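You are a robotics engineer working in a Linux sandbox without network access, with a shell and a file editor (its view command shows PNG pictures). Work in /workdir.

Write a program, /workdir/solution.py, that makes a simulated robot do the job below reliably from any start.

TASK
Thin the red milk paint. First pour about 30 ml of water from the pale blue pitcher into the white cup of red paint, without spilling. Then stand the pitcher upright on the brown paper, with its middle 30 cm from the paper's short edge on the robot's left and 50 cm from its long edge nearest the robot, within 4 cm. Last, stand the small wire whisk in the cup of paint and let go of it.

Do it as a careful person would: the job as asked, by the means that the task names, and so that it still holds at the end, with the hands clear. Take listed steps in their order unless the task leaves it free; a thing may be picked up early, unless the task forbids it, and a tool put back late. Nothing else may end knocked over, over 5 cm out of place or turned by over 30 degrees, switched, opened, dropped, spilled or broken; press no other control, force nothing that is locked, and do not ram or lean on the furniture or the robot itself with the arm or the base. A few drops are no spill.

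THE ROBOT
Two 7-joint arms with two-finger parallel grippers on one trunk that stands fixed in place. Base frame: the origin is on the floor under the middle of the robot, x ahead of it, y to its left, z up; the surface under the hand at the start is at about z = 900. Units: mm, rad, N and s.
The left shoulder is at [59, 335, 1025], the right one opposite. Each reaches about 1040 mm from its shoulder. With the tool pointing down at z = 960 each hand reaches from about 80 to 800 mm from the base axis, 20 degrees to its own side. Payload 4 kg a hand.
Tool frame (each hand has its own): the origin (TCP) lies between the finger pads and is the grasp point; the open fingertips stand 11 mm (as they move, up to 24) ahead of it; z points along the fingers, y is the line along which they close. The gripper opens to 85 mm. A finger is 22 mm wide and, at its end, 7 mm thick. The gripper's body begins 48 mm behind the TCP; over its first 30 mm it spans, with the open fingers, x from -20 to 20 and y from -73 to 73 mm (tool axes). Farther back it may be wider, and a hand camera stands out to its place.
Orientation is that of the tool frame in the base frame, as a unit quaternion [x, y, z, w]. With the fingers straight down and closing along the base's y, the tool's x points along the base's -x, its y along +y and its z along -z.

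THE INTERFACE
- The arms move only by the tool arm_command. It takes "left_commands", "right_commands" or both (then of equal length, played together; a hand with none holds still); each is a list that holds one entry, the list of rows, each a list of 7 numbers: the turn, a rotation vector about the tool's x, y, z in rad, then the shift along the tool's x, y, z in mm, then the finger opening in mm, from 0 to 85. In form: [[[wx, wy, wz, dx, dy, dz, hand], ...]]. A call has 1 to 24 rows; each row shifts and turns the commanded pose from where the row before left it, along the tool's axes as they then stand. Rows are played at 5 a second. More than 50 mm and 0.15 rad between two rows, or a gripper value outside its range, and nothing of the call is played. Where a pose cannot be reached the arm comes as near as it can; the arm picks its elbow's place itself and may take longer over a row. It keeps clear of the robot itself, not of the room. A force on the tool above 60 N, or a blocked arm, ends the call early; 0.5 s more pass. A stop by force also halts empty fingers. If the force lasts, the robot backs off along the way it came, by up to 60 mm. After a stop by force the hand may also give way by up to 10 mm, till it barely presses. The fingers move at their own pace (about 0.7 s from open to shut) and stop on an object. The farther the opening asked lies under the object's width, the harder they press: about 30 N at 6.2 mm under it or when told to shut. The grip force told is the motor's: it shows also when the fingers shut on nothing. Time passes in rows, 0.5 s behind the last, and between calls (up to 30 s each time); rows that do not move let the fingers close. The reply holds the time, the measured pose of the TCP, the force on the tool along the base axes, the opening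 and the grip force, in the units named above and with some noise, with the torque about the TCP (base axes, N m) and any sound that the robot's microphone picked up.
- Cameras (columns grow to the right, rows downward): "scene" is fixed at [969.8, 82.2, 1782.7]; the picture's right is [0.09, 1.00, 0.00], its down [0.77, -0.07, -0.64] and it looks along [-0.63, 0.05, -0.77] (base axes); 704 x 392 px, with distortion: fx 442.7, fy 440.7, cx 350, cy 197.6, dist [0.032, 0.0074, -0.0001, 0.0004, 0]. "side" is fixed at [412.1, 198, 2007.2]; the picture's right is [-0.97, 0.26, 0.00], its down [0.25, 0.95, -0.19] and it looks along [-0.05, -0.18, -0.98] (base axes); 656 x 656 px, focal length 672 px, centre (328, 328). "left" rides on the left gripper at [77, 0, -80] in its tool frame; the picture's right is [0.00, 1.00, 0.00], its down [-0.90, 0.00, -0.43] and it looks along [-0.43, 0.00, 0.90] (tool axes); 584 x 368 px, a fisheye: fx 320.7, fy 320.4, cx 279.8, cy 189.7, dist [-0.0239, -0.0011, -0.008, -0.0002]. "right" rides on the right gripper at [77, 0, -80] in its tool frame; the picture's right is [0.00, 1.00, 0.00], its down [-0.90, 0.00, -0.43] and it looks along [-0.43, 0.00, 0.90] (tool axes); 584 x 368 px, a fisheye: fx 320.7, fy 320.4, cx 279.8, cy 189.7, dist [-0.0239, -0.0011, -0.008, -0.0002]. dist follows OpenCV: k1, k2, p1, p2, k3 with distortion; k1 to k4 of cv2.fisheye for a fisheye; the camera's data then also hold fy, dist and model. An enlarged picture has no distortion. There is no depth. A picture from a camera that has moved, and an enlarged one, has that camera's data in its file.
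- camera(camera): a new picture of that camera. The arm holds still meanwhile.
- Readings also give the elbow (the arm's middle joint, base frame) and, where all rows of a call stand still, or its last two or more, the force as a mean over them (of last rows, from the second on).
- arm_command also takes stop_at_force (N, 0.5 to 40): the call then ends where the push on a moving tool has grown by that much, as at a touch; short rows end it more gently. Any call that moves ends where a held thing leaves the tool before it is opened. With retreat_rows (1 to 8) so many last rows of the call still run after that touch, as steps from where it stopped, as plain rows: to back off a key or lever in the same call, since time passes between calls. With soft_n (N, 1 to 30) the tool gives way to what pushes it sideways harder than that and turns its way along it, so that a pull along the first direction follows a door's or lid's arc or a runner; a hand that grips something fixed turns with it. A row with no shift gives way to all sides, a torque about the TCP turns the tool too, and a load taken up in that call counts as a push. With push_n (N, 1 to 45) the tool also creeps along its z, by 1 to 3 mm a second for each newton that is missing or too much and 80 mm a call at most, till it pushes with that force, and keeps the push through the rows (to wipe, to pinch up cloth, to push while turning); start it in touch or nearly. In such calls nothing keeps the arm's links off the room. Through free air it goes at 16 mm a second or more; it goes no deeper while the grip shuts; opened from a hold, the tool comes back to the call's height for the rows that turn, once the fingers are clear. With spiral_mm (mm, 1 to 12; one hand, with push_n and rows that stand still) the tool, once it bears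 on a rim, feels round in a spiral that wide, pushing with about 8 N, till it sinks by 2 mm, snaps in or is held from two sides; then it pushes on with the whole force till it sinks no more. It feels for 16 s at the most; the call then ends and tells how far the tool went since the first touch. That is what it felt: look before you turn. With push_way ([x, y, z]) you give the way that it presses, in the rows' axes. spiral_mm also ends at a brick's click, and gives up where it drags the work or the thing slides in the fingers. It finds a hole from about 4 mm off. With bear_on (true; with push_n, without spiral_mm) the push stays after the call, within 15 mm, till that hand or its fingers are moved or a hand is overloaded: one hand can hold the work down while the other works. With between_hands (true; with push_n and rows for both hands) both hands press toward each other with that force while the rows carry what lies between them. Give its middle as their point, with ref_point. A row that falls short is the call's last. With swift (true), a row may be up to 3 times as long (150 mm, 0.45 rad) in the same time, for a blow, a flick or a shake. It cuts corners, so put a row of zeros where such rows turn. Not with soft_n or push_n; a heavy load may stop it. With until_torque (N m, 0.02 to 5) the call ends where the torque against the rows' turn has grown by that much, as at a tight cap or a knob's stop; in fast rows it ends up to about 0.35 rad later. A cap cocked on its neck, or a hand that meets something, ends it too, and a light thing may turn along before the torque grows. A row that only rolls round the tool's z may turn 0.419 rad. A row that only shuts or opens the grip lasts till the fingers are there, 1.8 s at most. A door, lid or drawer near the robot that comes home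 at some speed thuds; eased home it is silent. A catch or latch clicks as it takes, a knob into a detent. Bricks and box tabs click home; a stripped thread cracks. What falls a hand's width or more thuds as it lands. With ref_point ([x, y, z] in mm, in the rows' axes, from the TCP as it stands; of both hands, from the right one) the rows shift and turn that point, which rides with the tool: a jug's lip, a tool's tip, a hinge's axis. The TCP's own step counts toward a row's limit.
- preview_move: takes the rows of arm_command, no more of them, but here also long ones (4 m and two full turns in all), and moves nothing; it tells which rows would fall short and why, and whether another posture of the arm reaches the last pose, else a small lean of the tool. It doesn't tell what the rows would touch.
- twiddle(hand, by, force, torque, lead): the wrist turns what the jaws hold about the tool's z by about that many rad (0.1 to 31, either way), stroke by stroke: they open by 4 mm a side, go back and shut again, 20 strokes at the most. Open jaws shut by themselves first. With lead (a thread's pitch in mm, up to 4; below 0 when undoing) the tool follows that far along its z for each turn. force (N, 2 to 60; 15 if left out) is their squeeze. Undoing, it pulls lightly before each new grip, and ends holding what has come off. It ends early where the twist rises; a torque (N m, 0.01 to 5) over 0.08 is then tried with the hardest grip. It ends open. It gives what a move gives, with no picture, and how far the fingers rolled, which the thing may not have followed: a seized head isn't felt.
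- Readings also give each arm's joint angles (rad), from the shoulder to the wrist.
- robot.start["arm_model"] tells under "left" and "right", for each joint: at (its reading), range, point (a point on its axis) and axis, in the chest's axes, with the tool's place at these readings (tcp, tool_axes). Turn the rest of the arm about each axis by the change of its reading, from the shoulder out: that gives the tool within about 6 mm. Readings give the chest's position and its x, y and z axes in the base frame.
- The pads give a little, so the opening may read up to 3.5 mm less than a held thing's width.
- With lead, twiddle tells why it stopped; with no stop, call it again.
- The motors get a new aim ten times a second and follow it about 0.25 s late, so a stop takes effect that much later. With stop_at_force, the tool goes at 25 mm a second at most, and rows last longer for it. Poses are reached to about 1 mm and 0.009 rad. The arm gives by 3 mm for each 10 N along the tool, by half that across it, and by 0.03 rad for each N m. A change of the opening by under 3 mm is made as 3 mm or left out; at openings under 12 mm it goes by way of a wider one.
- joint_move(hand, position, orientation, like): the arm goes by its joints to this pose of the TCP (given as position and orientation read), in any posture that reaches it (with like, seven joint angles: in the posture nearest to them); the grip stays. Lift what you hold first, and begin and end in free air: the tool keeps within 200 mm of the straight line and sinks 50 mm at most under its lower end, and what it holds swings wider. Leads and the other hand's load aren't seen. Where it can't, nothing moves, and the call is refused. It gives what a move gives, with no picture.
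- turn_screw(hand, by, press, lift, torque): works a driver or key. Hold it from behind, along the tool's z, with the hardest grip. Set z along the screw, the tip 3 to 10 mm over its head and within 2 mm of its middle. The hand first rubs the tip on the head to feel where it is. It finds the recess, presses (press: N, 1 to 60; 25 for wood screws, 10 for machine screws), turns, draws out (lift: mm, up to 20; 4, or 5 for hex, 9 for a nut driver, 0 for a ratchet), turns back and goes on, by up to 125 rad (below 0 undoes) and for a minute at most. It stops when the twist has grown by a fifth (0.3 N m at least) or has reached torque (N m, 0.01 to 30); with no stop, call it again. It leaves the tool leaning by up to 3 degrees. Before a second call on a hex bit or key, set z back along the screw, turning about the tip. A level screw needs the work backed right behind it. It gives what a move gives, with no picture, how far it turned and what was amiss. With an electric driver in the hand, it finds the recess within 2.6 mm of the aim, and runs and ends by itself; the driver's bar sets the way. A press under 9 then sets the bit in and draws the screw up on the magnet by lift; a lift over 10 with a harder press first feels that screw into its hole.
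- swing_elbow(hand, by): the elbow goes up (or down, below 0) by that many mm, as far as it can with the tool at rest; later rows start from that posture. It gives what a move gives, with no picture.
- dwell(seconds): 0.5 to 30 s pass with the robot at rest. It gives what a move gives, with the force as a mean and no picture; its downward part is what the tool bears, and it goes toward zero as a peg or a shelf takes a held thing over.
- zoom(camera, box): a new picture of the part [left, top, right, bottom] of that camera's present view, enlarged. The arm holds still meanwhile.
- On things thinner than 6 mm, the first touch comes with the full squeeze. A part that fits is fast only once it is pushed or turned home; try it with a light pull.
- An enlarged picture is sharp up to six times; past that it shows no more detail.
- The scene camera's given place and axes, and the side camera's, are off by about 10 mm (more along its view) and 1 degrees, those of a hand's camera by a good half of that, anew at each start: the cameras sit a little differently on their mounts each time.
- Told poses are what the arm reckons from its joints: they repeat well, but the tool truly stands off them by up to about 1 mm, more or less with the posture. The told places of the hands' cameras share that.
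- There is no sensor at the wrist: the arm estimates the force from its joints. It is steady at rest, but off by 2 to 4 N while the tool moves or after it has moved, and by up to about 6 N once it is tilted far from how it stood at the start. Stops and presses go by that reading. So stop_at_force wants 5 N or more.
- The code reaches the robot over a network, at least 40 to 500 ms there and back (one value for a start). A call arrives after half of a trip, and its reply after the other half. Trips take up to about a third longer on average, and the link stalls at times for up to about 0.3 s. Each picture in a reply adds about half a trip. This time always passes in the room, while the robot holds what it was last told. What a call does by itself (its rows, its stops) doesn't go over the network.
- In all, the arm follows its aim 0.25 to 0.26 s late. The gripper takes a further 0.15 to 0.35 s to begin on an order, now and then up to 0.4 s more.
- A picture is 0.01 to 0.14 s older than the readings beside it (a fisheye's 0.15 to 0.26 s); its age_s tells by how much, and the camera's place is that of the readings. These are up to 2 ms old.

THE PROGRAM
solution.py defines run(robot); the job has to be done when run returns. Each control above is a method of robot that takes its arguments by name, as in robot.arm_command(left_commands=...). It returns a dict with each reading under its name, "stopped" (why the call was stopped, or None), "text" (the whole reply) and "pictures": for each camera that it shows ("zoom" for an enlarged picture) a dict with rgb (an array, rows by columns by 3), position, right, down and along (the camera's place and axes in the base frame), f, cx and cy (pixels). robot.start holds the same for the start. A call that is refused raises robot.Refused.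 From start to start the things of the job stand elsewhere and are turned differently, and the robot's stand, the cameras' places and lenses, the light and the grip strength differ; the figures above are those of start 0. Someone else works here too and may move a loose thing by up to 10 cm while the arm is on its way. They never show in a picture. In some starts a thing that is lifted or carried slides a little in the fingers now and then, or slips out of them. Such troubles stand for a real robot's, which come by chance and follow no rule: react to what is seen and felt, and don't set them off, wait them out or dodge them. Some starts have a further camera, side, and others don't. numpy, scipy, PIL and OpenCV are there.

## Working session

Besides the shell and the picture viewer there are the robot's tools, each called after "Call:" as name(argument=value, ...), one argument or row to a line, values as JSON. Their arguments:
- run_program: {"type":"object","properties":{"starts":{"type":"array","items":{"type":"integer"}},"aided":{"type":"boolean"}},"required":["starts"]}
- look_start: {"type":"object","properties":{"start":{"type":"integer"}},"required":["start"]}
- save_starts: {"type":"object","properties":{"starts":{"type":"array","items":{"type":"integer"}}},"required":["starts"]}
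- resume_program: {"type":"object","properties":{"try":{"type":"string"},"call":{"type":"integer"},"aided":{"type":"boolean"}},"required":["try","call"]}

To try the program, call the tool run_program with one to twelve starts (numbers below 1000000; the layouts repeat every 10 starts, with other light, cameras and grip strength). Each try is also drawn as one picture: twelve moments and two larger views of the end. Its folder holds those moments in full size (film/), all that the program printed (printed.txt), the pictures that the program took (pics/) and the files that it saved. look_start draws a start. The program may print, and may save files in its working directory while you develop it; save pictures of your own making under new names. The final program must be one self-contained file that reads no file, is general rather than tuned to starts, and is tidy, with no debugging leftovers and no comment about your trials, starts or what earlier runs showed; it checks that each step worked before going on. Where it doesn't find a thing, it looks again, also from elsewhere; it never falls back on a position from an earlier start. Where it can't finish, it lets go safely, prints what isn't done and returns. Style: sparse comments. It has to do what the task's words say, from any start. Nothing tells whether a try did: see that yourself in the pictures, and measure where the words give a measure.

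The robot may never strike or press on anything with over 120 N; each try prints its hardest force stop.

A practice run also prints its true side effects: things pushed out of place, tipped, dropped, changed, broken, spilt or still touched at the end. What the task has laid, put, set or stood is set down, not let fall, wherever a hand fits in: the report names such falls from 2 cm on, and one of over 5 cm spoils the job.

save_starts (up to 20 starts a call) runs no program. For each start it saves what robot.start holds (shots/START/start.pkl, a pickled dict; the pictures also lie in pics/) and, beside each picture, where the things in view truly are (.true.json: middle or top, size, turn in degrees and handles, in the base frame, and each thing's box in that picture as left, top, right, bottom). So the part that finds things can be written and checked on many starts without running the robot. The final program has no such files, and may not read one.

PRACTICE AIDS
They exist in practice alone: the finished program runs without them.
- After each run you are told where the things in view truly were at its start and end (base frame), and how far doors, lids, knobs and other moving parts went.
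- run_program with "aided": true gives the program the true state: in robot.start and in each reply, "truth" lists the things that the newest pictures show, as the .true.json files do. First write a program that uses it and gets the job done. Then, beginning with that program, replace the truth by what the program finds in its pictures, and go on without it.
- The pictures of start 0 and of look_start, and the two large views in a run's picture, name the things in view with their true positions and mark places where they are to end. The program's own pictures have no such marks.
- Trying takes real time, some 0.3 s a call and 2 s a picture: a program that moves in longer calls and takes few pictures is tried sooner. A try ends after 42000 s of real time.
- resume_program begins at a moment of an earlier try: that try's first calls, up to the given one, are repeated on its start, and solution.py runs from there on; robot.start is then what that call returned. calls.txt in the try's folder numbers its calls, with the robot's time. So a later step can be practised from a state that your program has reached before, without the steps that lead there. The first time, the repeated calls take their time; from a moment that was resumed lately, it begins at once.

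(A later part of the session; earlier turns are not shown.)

View /workdir/dev/m.png

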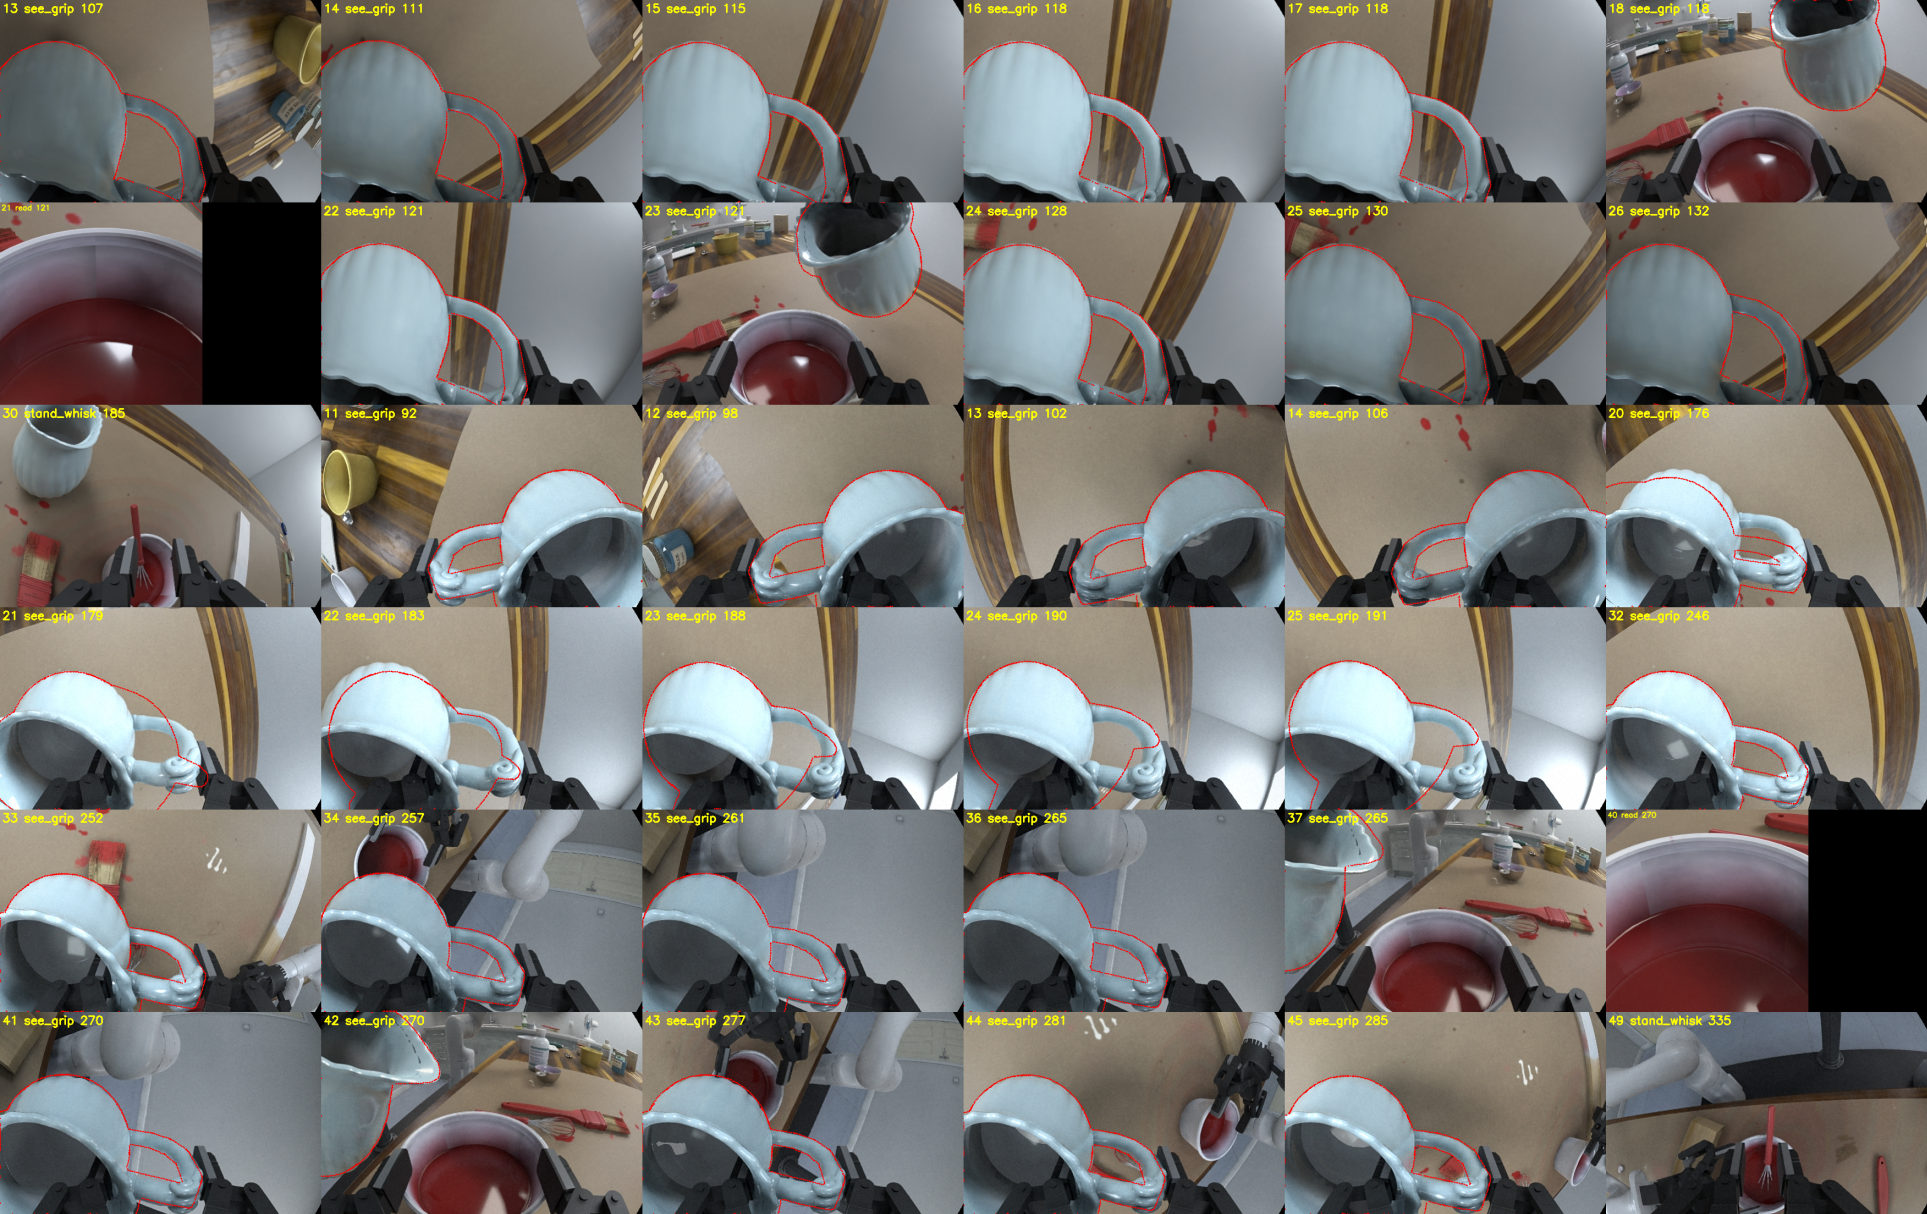

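```bash
cd /workdir; ls; wc -l src/* dev/rec.py; cat src/a_base.py
```

```text
__pycache__
dev
old
pics
runs
shots
solution.py
src
start0
  304 src/a_base.py
   93 src/b_view.py
   70 src/c1_calib.py
  153 src/c2_colour.py
  157 src/c3_find.py
  248 src/d_plan.py
  461 src/e_job.py
   76 dev/rec.py
 1562 total
"""Thin the red paint: pour 30 ml from the pitcher, stand the pitcher on the paper, stand the whisk in the cup."""
import collections
import copy

import cv2
import numpy as np
from scipy import ndimage, optimize

UP = np.array([0.0, 0.0, 1.0])
TABLE = 900.0
POUR_ML = 30.0
FROM_LEFT, FROM_NEAR = 300.0, 500.0
UNSURVEYED_HEIGHT = 80.0
HANDS = ("left", "right")
rad = np.radians


class Trouble(Exception):
    """A step cannot be done."""


class Again(Trouble):
    """Things are not as planned; the step is to be planned anew."""


# ---------------------------------------------------------------- geometry (poses are 4 x 4, also stacked)

def unit(v):
    v = np.asarray(v, float)
    return v / (np.linalg.norm(v, axis=-1, keepdims=True) + 1e-12)


def norm(v):
    return np.linalg.norm(v, axis=-1)


def wrap(angle):
    return (angle + np.pi) % (2 * np.pi) - np.pi


def heading(angle):
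    angle = np.asarray(angle, float)
    return np.stack([np.cos(angle), np.sin(angle), 0 * angle], -1)


def skew(v):
    x, y, z = np.moveaxis(v, -1, 0)
    o = 0 * x
    return np.stack([o, -z, y, z, o, -x, -y, x, o], -1).reshape(v.shape[:-1] + (3, 3))


def rotation(w):
    w = np.asarray(w, float)
    angle, k = norm(w)[..., None, None], skew(unit(w))
    return np.eye(3) + np.sin(angle) * k + (1 - np.cos(angle)) * k @ k


def rotvec(R):
    v = np.stack([R[..., 2, 1] - R[..., 1, 2], R[..., 0, 2] - R[..., 2, 0], R[..., 1, 0] - R[..., 0, 1]], -1)
    return unit(v) * np.arctan2(norm(v), np.trace(R, axis1=-2, axis2=-1) - 1)[..., None]


def about(axis, angle):
    return rotation(np.multiply.outer(angle, np.eye(3)["xyz".index(axis)]))


def pose(p=(0, 0, 0), R=np.eye(3)):
    p = np.asarray(p, float)
    T = np.zeros(np.broadcast_shapes(p.shape[:-1], R.shape[:-2]) + (4, 4))
    T[..., :3, :3], T[..., :3, 3], T[..., 3, 3] = R, p, 1
    return T


def place_of(T):
    return T[..., :3, 3]


def axes_of(T):
    return T[..., :3, :3]


def shifted(T, by):
    return pose(place_of(T) + by, axes_of(T))


def carry(T, points):
    return points @ np.swapaxes(axes_of(T), -1, -2) + place_of(T)[..., None, :]


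inv = np.linalg.inv


def turn_between(A, B):
    return rotvec(np.swapaxes(axes_of(A), -1, -2) @ axes_of(B))


def blend(A, B, steps):
    """Poses after A up to B, along a new first axis."""
    t = np.arange(1, steps + 1) / steps
    A, B = np.broadcast_arrays(A, B)
    return pose(place_of(A) + np.multiply.outer(t, place_of(B) - place_of(A)),
                axes_of(A) @ rotation(np.multiply.outer(t, turn_between(A, B))))


def quaternion(R):
    m = R + R.T - np.trace(R) * np.eye(3)
    v = np.array([R[2, 1] - R[1, 2], R[0, 2] - R[2, 0], R[1, 0] - R[0, 1]])
    return np.linalg.eigh(np.block([[m, v[:, None]], [v, np.trace(R)]]))[1][:, -1]


def from_quaternion(q):
    q = unit(q)
    k = skew(q[:3])
    return np.eye(3) + 2 * q[3] * k + 2 * k @ k


# ---------------------------------------------------------------- the arms

HAND_BALLS = np.array([[0, 4, 4, 13], [0, -4, 4, 13], [0, 10, -22, 15], [0, -10, -22, 15], [0, 24, -62, 22], [0, -24, -62, 22],
                       [0, 0, -105, 42], [0, 0, -155, 46], [77, 0, -85, 26], [58, 22, -178, 28], [58, -22, -178, 28]], float)
HAND_SPREAD = np.outer([0.5, -0.5, 0.5, -0.5, 0.34, -0.34, 0, 0, 0, 0, 0], [0, 1, 0])
LINK_BALLS = [(1, 3, t, 50) for t in np.linspace(0, 1, 7)] + [(3, 5, t, 47) for t in np.linspace(0.2, 1, 5)] \
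    + [(5, 6, t, 46) for t in (0.35, 0.7)]
BALL_RADII = np.r_[[b[3] for b in LINK_BALLS], HAND_BALLS[:, 3]]
FINGERS = len(LINK_BALLS) + np.arange(4)
TRUNK_RADIUS = 45
CAMERA = pose([77, 0, -80], np.array([[0, 1, 0], unit([-0.9025, 0, -0.4308]), unit([-0.4308, 0, 0.9025])]).T)


class Arm:
    """Kinematics of one arm, for many postures at once."""

    def __init__(self, start, name):
        model = start["arm_model"][name]
        chest = pose(start["chest position"], np.array(start["chest axes"]).T)
        self.at = np.array(model["at"])
        self.low, self.high = np.array(model["range"]).T
        self.points = carry(chest, np.array(model["point"]))
        self.axes = unit(np.array(model["axis"]) @ axes_of(chest).T)
        self.cross = skew(self.axes)
        self.tool = chest @ pose(model["tcp"], from_quaternion(quaternion(np.array(model["tool_axes"]).T)))
        self.shoulder = self.points[1]
        self.foot = np.linspace(self.shoulder - 180 * UP, self.shoulder, 4)
        self.rng = np.random.default_rng(0)

    def forward(self, q):
        d = (q - self.at)[..., None, None]
        turns = np.eye(3) + np.sin(d) * self.cross + (1 - np.cos(d)) * (self.cross @ self.cross)
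        R, t = np.tile(np.eye(3), (len(q), 1, 1)), np.zeros((len(q), 3))
        points, axes = np.empty((2, len(q), 7, 3))
        for i in range(7):
            points[:, i], axes[:, i] = R @ self.points[i] + t, R @ self.axes[i]
            R = R @ turns[:, i]
            t = points[:, i] - R @ self.points[i]
        return pose(t, R) @ self.tool, points, axes

    def solve(self, goal, q, rounds, margin=0.0):
        """Least joint change from q to each goal; also tells which goals were reached."""
        for i in range(rounds + 1):
            T, points, axes = self.forward(q)
            miss = np.c_[(place_of(goal) - place_of(T)) / 300, rotvec(axes_of(goal) @ np.swapaxes(axes_of(T), 1, 2))]
            if i == rounds:
                return q, norm(miss) < 0.008
            miss *= np.minimum(1, 0.5 / (norm(miss) + 1e-9))[:, None]
            J = np.concatenate([np.cross(axes, place_of(T)[:, None] - points) / 300, axes], 2)
            push = (J @ miss[..., None])[..., 0]
            J[((q <= self.low + margin) & (push < 0)) | ((q >= self.high - margin) & (push > 0))] = 0
            step = J @ np.linalg.solve(np.swapaxes(J, 1, 2) @ J + 0.001 * np.eye(6), miss[..., None])
            q = np.clip(q + step[..., 0], self.low + margin, self.high - margin)

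    def postures(self, goals, near, tries):
        """Different postures that reach the goals, with the index of each one's goal."""
        index = np.repeat(np.arange(len(goals)), tries)
        q = self.rng.uniform([-1.6, -0.3, -1.3, 0.5, -2.8, -1.9, -2.9], [2.2, 1.2, 1.3, 2, 2.8, 1.9, 2.9], (len(index), 7))
        q[::tries] = near
        q, reached = self.solve(goals[index], q, 25, 0.07)
        return q[reached], index[reached]

    def slack(self, q):
        return np.minimum(q - self.low, self.high - q).min(-1)

    def balls(self, q, opening=85.0):
        T, points, _ = self.forward(q)
        links = np.stack([points[:, a] * (1 - t) + points[:, b] * t for a, b, t, _ in LINK_BALLS], 1)
        return np.concatenate([links, carry(T, HAND_BALLS[:, :3] + opening * HAND_SPREAD)], 1)

    def own_gap(self, balls):
        """Clearance from the trunk, from the arm's own foot and from its upper arm."""
        trunk = norm(balls[..., :2]) - BALL_RADII - TRUNK_RADIUS
        outer, radii = balls[:, 11:], BALL_RADII[11:]
        inner = np.concatenate([np.broadcast_to(self.foot, (len(balls), 4, 3)), balls[:, 1:4]], 1)
        return np.minimum(trunk.min(1), (norm(outer[:, :, None] - inner[:, None]).min(2) - radii - 50).min(1))


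def gap_between(balls, radii, others, other_radii):
    squares = (balls ** 2).sum(-1)[..., None] + (others ** 2).sum(-1) - 2 * balls @ others.T
    return (np.sqrt(np.maximum(squares, 0)) - radii[:, None] - other_radii).min((-1, -2))


# ---------------------------------------------------------------- the link to the robot

class Body:
    def __init__(self, robot):
        self.robot = robot
        self.now = dict(robot.start)
        self.arms = {hand: Arm(robot.start, hand) for hand in HANDS}
        self.asked = {hand: min(85.0, self.now[hand + "_opening"]) for hand in HANDS}
        self.mount_error = {hand: np.zeros(6) for hand in HANDS}
        self.frame = np.concatenate([np.outer(np.arange(850, 1400, 50), UP)] + [arm.foot for arm in self.arms.values()])

    def call(self, name, **arguments):
        reply = getattr(self.robot, name)(**arguments)
        self.now.update(reply)
        return reply

    def tool(self, hand):
        return pose(self.now[hand + "_position"], from_quaternion(self.now[hand + "_orientation"]))

    def joints(self, hand):
        return np.array(self.now[hand + "_joint angles"])

    def balls(self, hand):
        return self.arms[hand].balls(self.joints(hand)[None], self.opening(hand))[0]

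    def opening(self, hand):
        return self.now[hand + "_opening"]

    def force(self, hand):
        return np.array(self.now[hand + "_contact_force"])

    def wait(self, seconds):
        return self.call("dwell", seconds=seconds)

    def rows(self, hand, start, path):
        steps = inv(np.concatenate([start[None], path[:-1]])) @ path
        return np.c_[rotvec(axes_of(steps)), place_of(steps), np.full(len(path), self.asked[hand])].tolist()

    def follow(self, hand, waypoints, step=35.0, turn=0.1, ease=False, start=None, **options):
        """Runs the tool through the waypoints, reckoned from start if given; tells why it stopped early, or None."""
        start = self.tool(hand) if start is None else start
        path = paced(np.concatenate([start[None], np.reshape(waypoints, (-1, 4, 4))]), step, turn, ease)
        for first in range(0, len(path), 24):
            part = path[first:first + 24]
            reply = self.call("arm_command", **{hand + "_commands": [self.rows(hand, start, part)]}, **options)
            if reply["stopped"]:
                return reply["stopped"]
            start = part[-1]
            miss = inv(start) @ self.tool(hand)
            if norm(place_of(miss)) > 14 or norm(rotvec(axes_of(miss))) > 0.08:
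                return "out of reach"
        return None

    def shift(self, hand, by, step, **options):
        return self.follow(hand, [shifted(self.tool(hand), by)], step, **options)

    def set_fingers(self, hand, opening):
        self.asked[hand] = float(opening)
        self.call("arm_command", **{hand + "_commands": [[[0, 0, 0, 0, 0, 0, float(opening)]] * 2]})

    def jump(self, hand, q):
        """Goes to a posture by the joints; tells whether it got there."""
        goal = self.arms[hand].forward(q[None])[0][0]
        try:
            reply = self.call("joint_move", hand=hand, position=place_of(goal).tolist(),
                              orientation=quaternion(axes_of(goal)).tolist(), like=q.tolist())
        except self.robot.Refused:
            return False
        return not reply["stopped"] and norm(place_of(self.tool(hand)) - place_of(goal)) < 10

    def look(self, camera):
        return self.view(camera, self.call("camera", camera=camera)["pictures"][camera])

    def zoom(self, camera, box):
        return self.view(camera, self.call("zoom", camera=camera, box=[int(v) for v in box])["pictures"]["zoom"])

    def view(self, camera, picture):
        if camera not in HANDS:
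            return View(picture, camera)
        return View(picture, camera, self.mount_error[camera], self.tool(camera), self.opening(camera))


def paced(waypoints, step, turn, ease):
    """Rows of even length along the waypoints, shorter at each call's ends if eased."""
    A, B = waypoints[:-1], waypoints[1:]
    turns = turn_between(A, B)
    lengths = np.maximum(norm(place_of(B) - place_of(A)) / step, norm(turns) / turn) + 1e-9
    marks = np.r_[0, np.cumsum(lengths)]
    count = int(np.ceil(marks[-1]))
    while True:
        k = np.arange(count)
        to_end = np.minimum(np.minimum(k % 24, 23 - k % 24), count - 1 - k)
        weights = np.minimum(1, (to_end + 1) / 4) if ease else np.ones(count)
        if weights.sum() >= marks[-1]:
            break
        count += 1
    at = np.cumsum(weights) / weights.sum() * marks[-1]
    i = np.clip(np.searchsorted(marks, at) - 1, 0, len(A) - 1)
    t = ((at - marks[i]) / lengths[i])[:, None]
    return pose(place_of(A)[i] * (1 - t) + place_of(B)[i] * t, axes_of(A)[i] @ rotation(turns[i] * t))


def other(hand):
    return HANDS[1 - HANDS.index(hand)]
```

```bash
cd /workdir; cat src/d_plan.py
```

```text
# ---------------------------------------------------------------- planning

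BALLS = {
    "pitcher": np.array([[0, 0, 66, 65], [0, 0, 110, 50], [48, 0, 131, 15], [65, 0, 142, 7]]
                        + [[*p, 26] for p in np.r_[ring(33, 26)[::6], ring(42, 48)[::6]]]
                        + [[*p, 10] for p in ring(46, 136)[::5]] + [[*p, 11] for p in JUG_HANDLE]),
    "cup": np.array([[*p, 24] for p in np.r_[ring(38, 55)[::4], ring(28, 22)[::8]]]),
    "whisk": np.array([[-38, 0, 0, 7], [-12, 0, 0, 7], [14, 0, 0, 7], [40, 0, 0, 7], [72, 0, 0, 12], [104, 0, 0, 17.0]])}
Grip = collections.namedtuple("Grip", "open held back")
GRIPS = {"pitcher": Grip(85, 60, 80), "whisk": Grip(30, 10, 110)}
CARRY_HEIGHT = 18.0
JUG_CENTRE = np.array([0, 0, 55.0])
FIRST_TILT, MOST_TILT = rad(38), rad(78)
TILTS = np.linspace(FIRST_TILT, MOST_TILT, 5)


def angles_of(T):
    """Heading and downward tilt of a pose's x."""
    return np.arctan2(-T[..., 0, 1], T[..., 1, 1]), np.arctan2(-T[..., 2, 0], T[..., 2, 2])


def jug_grip(side, lean):
    """The tool in the pitcher's frame: one finger in the neck, the other behind the handle."""
    down = np.array([[0, side, 0], [side, 0, 0], [0, 0, -1.0]]).T
    return pose([-76.5, 0, 117], about("y", rad(15)) @ down @ about("y", lean))


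def whisk_grip(side, lean):
    return pose([-18, 0, 17], about("y", -lean) @ np.diag([side, -side, -1.0]))


def pouring(cup, yaw, tilt):
    """The pitcher's pose at a tilt, with its lip toward the cup's middle and its belly clear of the rim."""
    yaw, tilt = np.broadcast_arrays(yaw, tilt)
    back = np.interp(np.degrees(tilt), [30, 45, 60], [42, 19, 13])
    high = np.interp(np.degrees(tilt), [30, 45, 60, 75], [165, 133, 108, 102])
    R = about("z", yaw) @ about("y", tilt)
    return pose(place_of(cup) - heading(yaw) * back[..., None] + high[..., None] * UP - R @ JUG_LIP, R)


def pressing(cup, bearing, pitch):
    """The tool that comes from this bearing and lays its open fingers on the cup's rim."""
    R = about("z", bearing + np.pi) @ about("y", pitch) @ np.array([[0, 0, 1], [0, -1, 0], [1, 0, 0.0]]).T
    return pose(place_of(cup) + CUP_RIM * UP + 24 * heading(bearing) + R @ [11, 0, -2], R)


def whisk_in_cup(cup, bearing, roll, above=0.0):
    """The whisk with its wires on the cup's bottom and its handle on the rim, or on its way there."""
    R = about("z", bearing + np.pi) @ about("y", rad(41)) @ about("x", roll)
    return pose(place_of(cup) + (24 + above) * UP - max(24 - above / 3, 0) * heading(bearing) - R @ WHISK_HEAD, R)


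class Room:
    """Distances to whatever stands on the table, from a map of heights and from balls."""
    CELL = 10.0
    LOW = np.array([60.0, -700.0, TABLE])
    SHAPE = (92, 150, 30)

    def __init__(self, heights):
        self.balls, self.radii = np.array([[0, 0, -9e3]]), np.zeros(1)
        solid = np.arange(self.SHAPE[2]) * self.CELL <= np.broadcast_to(heights, self.SHAPE[:2])[..., None]
        self.field = ndimage.distance_transform_edt(~solid).astype(np.float32) * self.CELL

    @classmethod
    def floor(cls):
        return cls.LOW + np.stack(np.meshgrid(*map(np.arange, cls.SHAPE[:2]), 0, indexing="ij"), -1)[:, :, 0] * cls.CELL

    def beside(self, balls, radii):
        room = copy.copy(self)
        room.balls, room.radii = np.r_[self.balls, balls], np.r_[self.radii, radii]
        return room

    def including(self, name, T):
        return self.beside(carry(T, BALLS[name][:, :3]), BALLS[name][:, 3])

    def gap(self, points, radii):
        at = (points - self.LOW) / self.CELL
        inside = np.clip(at, 0, np.array(self.SHAPE) - 1)
        distance = ndimage.map_coordinates(self.field, np.moveaxis(inside, -1, 0), order=1)
        standing = (np.hypot(distance, norm(at - inside) * self.CELL) - radii).min(-1)
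        return np.minimum(standing, gap_between(points, radii, self.balls, self.radii))

    def gap_of(self, name, T):
        return self.gap(carry(T, BALLS[name][:, :3]), BALLS[name][:, 3])


class Ways(dict):
    """Ways to do a step, as arrays with one entry for each way. Ease below 0 is unfit, 1 is ample."""
    __getattr__ = dict.__getitem__

    def __call__(self, index):
        return Ways({key: value[index] for key, value in self.items()})

    @property
    def merit(self):
        return np.sqrt(np.maximum(self.ease, 0)) - self.cost

    def best(self, count, kind=None):
        """The best that are fit; only one of each kind, if kinds are given."""
        order = np.argsort(-self.merit)
        order = order[self.ease[order] > 0]
        if kind is not None:
            order = order[np.sort(np.unique(np.round(kind[order]), axis=0, return_index=True)[1])]
        return self(order[:count])

    def times(self, options):
        """Each of these ways with each of the options."""
        i, j = combinations(np.arange(len(self.ease)), np.arange(len(options.ease)))
        a, b = self(i), options(j)
        return Ways({**a, **b}, ease=np.minimum(a.ease, b.ease), cost=a.cost + b.cost)


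def combinations(*lists):
    return [grid.ravel() for grid in np.meshgrid(*lists, indexing="ij")]


def ease_of(arm, q, room, opening, fingers=True):
    """How well a posture keeps off joint limits, full stretch and obstacles."""
    balls = arm.balls(q, opening)
    keep = np.ones(len(BALL_RADII), bool)
    keep[:3], keep[FINGERS] = False, fingers
    return np.min([(arm.slack(q) - 0.08) / 0.25, (np.abs(q[:, 3]) - 0.3) / 0.4, (arm.own_gap(balls) - 25) / 50,
                   (room.gap(balls[:, keep], BALL_RADII[keep]) - 8) / 30, np.ones(len(q))], 0)


def track(arm, q, ease, paths, room, opening, fingers=True):
    """Follows tool paths (ways x steps) as the arm would; gives the postures and each way's least ease."""
    postures, q, ease = np.zeros(paths.shape[:2] + (7,)), q.copy(), ease.copy()
    for step in range(paths.shape[1]):
        live = np.flatnonzero(ease > 0)
        if len(live):
            new, reached = arm.solve(paths[live, step], q[live], 4)
            reached &= np.abs(new - q[live]).max(1) < 0.9
            ease[live] = np.minimum(ease[live], np.where(reached, ease_of(arm, new, room, opening, fingers), -1))
            q[live] = new
        postures[:, step] = q
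    return postures, ease


def approaches(arm, near, work, ready, cost, room, opening):
    """Ways to the work poses: by the joints to an entry posture, then straight to ready and on to the work."""
    q, i = arm.postures(work, near, max(10, 240 // len(work)))
    entry = shifted(ready, 50 * UP + 30 * unit((arm.shoulder - place_of(ready)) * [1, 1, 0]))
    paths = np.concatenate([work[None], blend(work, ready, 3), blend(ready, entry, 1)]).swapaxes(0, 1)[i]
    postures, ease = track(arm, q, np.ones(len(q)), paths, room, opening, False)
    return Ways(index=i, q=q, entry=postures[:, -1], approach=postures, ready=ready[i], ease=ease, cost=cost[i])


def grasps(arm, near, name, T, room):
    if name == "pitcher":
        side, lean = combinations([1, -1], rad([0, -13, 13, -25, 25]))
        grips = np.array(list(map(jug_grip, side, lean)))
    else:
        side, lean = combinations([1, -1], rad([0, 20]))
        grips = np.array(list(map(whisk_grip, side, lean)))
    ways = approaches(arm, near, T @ grips, T @ grips @ pose([0, 0, -GRIPS[name].back]), 1.2 * lean ** 2, room, GRIPS[name].open)
    ways["grip"] = grips[ways.index]
    return ways.best(48, np.c_[ways.index, ways.q[:, [0, 2, 4]] * 1.5])


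def holds(arm, near, cup, room):
    bearing, pitch = combinations(rad(np.arange(0, 360, 10.0)), rad([8, 16]))
    work = pressing(cup, bearing, pitch)
    ways = approaches(arm, near, work, shifted(work, 70 * UP + 50 * heading(bearing)), pitch, room, 85)
    ways.update(bearing=bearing[ways.index], pitch=pitch[ways.index])
    return ways.best(90, np.c_[ways.index, ways.q[:, 4] > 0, ways.q[:, 2] > 0])


def jug_routes(start, ends, swing, bow, room, steps=14):
    """Pitcher paths that turn by swing and bow sideways; between their ends they are upright and as low as can be."""
    t = np.arange(steps + 1) / steps
    (yaw, first), (_, last) = angles_of(start), angles_of(ends)
    leaving, arriving = ramp(t, 0.55, 0.2), ramp(t, 0.45, 0.8)
    R = about("z", yaw + np.outer(swing, np.minimum(t / 0.9, 1))) @ about("y", first * leaving + np.outer(last, arriving))
    a, b = carry(start, JUG_CENTRE[None]), carry(ends, JUG_CENTRE[None])
    places = a + (b - a) * t[:, None] + np.cross(UP, unit(b - a)) * np.outer(bow, np.sin(np.pi * t))[..., None]
    low = TABLE + CARRY_HEIGHT + JUG_CENTRE[2]
    places[..., 2] = low + np.maximum(a[..., 2] - low, 0) * leaving + np.maximum(b[..., 2] - low, 0) * arriving
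    paths = pose(places - R @ JUG_CENTRE, R)
    lifts = np.array([0, 15, 30, 45, 60.0])
    clear = [room.gap_of("pitcher", shifted(paths, lift * UP)) > 12 for lift in lifts[:-1]]
    lift = lifts[np.argmax(clear + [np.ones_like(clear[0])], 0)]
    lift[:, [0, -1]] *= np.c_[first + 0 * last, last] < rad(20)
    lift[:, 1:-1] = ndimage.maximum_filter1d(lift, 3, axis=1)[:, 1:-1]
    paths = shifted(paths, lift[..., None] * UP)
    return Ways(route=paths, swing=swing, ease=np.minimum(room.gap_of("pitcher", paths[:, 1:-1]).min(1) / 10, 1),
                cost=lift.mean(1) / 200 + np.abs(bow) / 2000 + np.abs(swing) / 40)


SWINGS, BOWS = combinations(rad(np.arange(-300, 301, 12.0)), [0, -90, 90, -180, 180])


def carried(arm, ways, paths, room, name):
    postures, ease = track(arm, ways.q, ways.ease, paths @ ways.grip[:, None], room, GRIPS[name].held)
    return Ways(ways, path=paths, postures=postures, ease=ease)


def pours(arm, ways, jug, cup, room):
    yaw = angles_of(jug)[0] + SWINGS
    tipping = pouring(cup, yaw[:, None], TILTS)
    routes = jug_routes(jug, tipping[:, 0], SWINGS, BOWS, room.including("cup", cup))
    routes.update(yaw=yaw, tipping=tipping[:, 1:], ease=np.minimum(routes.ease, room.gap_of("pitcher", tipping).min(1) / 10))
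    ways = ways.times(routes.best(200))
    return carried(arm, ways, np.concatenate([ways.route, ways.tipping], 1), room.including("cup", cup), "pitcher")


def placings(arm, ways, jug, spot, room):
    turned = about("z", angles_of(jug)[0] + SWINGS)
    routes = jug_routes(jug, pose(spot - turned @ JUG_MIDDLE, turned), SWINGS, BOWS, room)
    ways = ways.times(routes.best(200))
    down = ways.route[:, -1].copy()
    down[:, 2, 3] = TABLE
    away = down @ ways.grip @ pose([0, 0, -80]) @ inv(ways.grip)
    return carried(arm, ways, np.concatenate([ways.route, down[:, None], away[:, None]], 1), room, "pitcher")


def dips(arm, ways, whisk, cup, room):
    bearing, roll = combinations(rad(np.arange(0, 360, 15.0)), rad([0, -25, 25, -50, 50]))
    lifted, over, inside = shifted(whisk, 130 * UP), whisk_in_cup(cup, bearing, roll, 120), whisk_in_cup(cup, bearing, roll)
    paths = np.concatenate([[lifted + 0 * over], blend(lifted, over, 8), [whisk_in_cup(cup, bearing, roll, 60), inside]]).swapaxes(0, 1)
    ease = np.minimum(room.gap_of("whisk", paths[:, :-1]).min(1) / 12, 1)
    ways = ways.best(20).times(Ways(handle=bearing, roll=roll, route=paths, ease=ease, cost=0.15 * roll ** 2))
    away = ways.route[:, -1] @ ways.grip @ pose([0, 0, -60]) @ inv(ways.grip)
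    return carried(arm, ways, np.concatenate([ways.route, away[:, None]], 1), room, "whisk")


def handle_clears(handle, bearing):
    return np.abs(wrap(handle - bearing)) > rad(112)


def leaving_room(ways, holder, worker, name, options):
    """Adds to each hold's cost what it takes from the other arm's best way with that thing."""
    balls = holder.balls(ways.q)[:, 3:].astype(np.float32)
    postures = np.concatenate([options.approach[:, ::2], options.postures], 1)
    path = options.path[:, :-2] if name == "whisk" else options.path
    links = worker.balls(postures.reshape(-1, 7), GRIPS[name].held)[:, 5:].reshape(len(postures), postures.shape[1] * 20, 3)
    thing = carry(path, BALLS[name][:, :3]).reshape(len(path), path.shape[1] * len(BALLS[name]), 3)
    swept = np.concatenate([links, thing], 1).astype(np.float32)
    radii = np.r_[np.tile(BALL_RADII[5:] + 8, postures.shape[1]), np.tile(BALLS[name][:, 3], path.shape[1])].astype(np.float32)
    merits = np.zeros(len(balls))
    for k, own in enumerate(balls):
        ease = np.minimum(options.ease, gap_between(swept, radii, own, BALL_RADII[3:].astype(np.float32)) / 22)
        if name == "whisk":
            ease[~handle_clears(options.handle, ways.bearing[k])] = -1
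        merits[k] = Ways(options, ease=ease).best(1).merit.max(initial=-2)
    return Ways(ways, cost=ways.cost + (1 - merits) * (1 if name == "pitcher" else 0.4))
```

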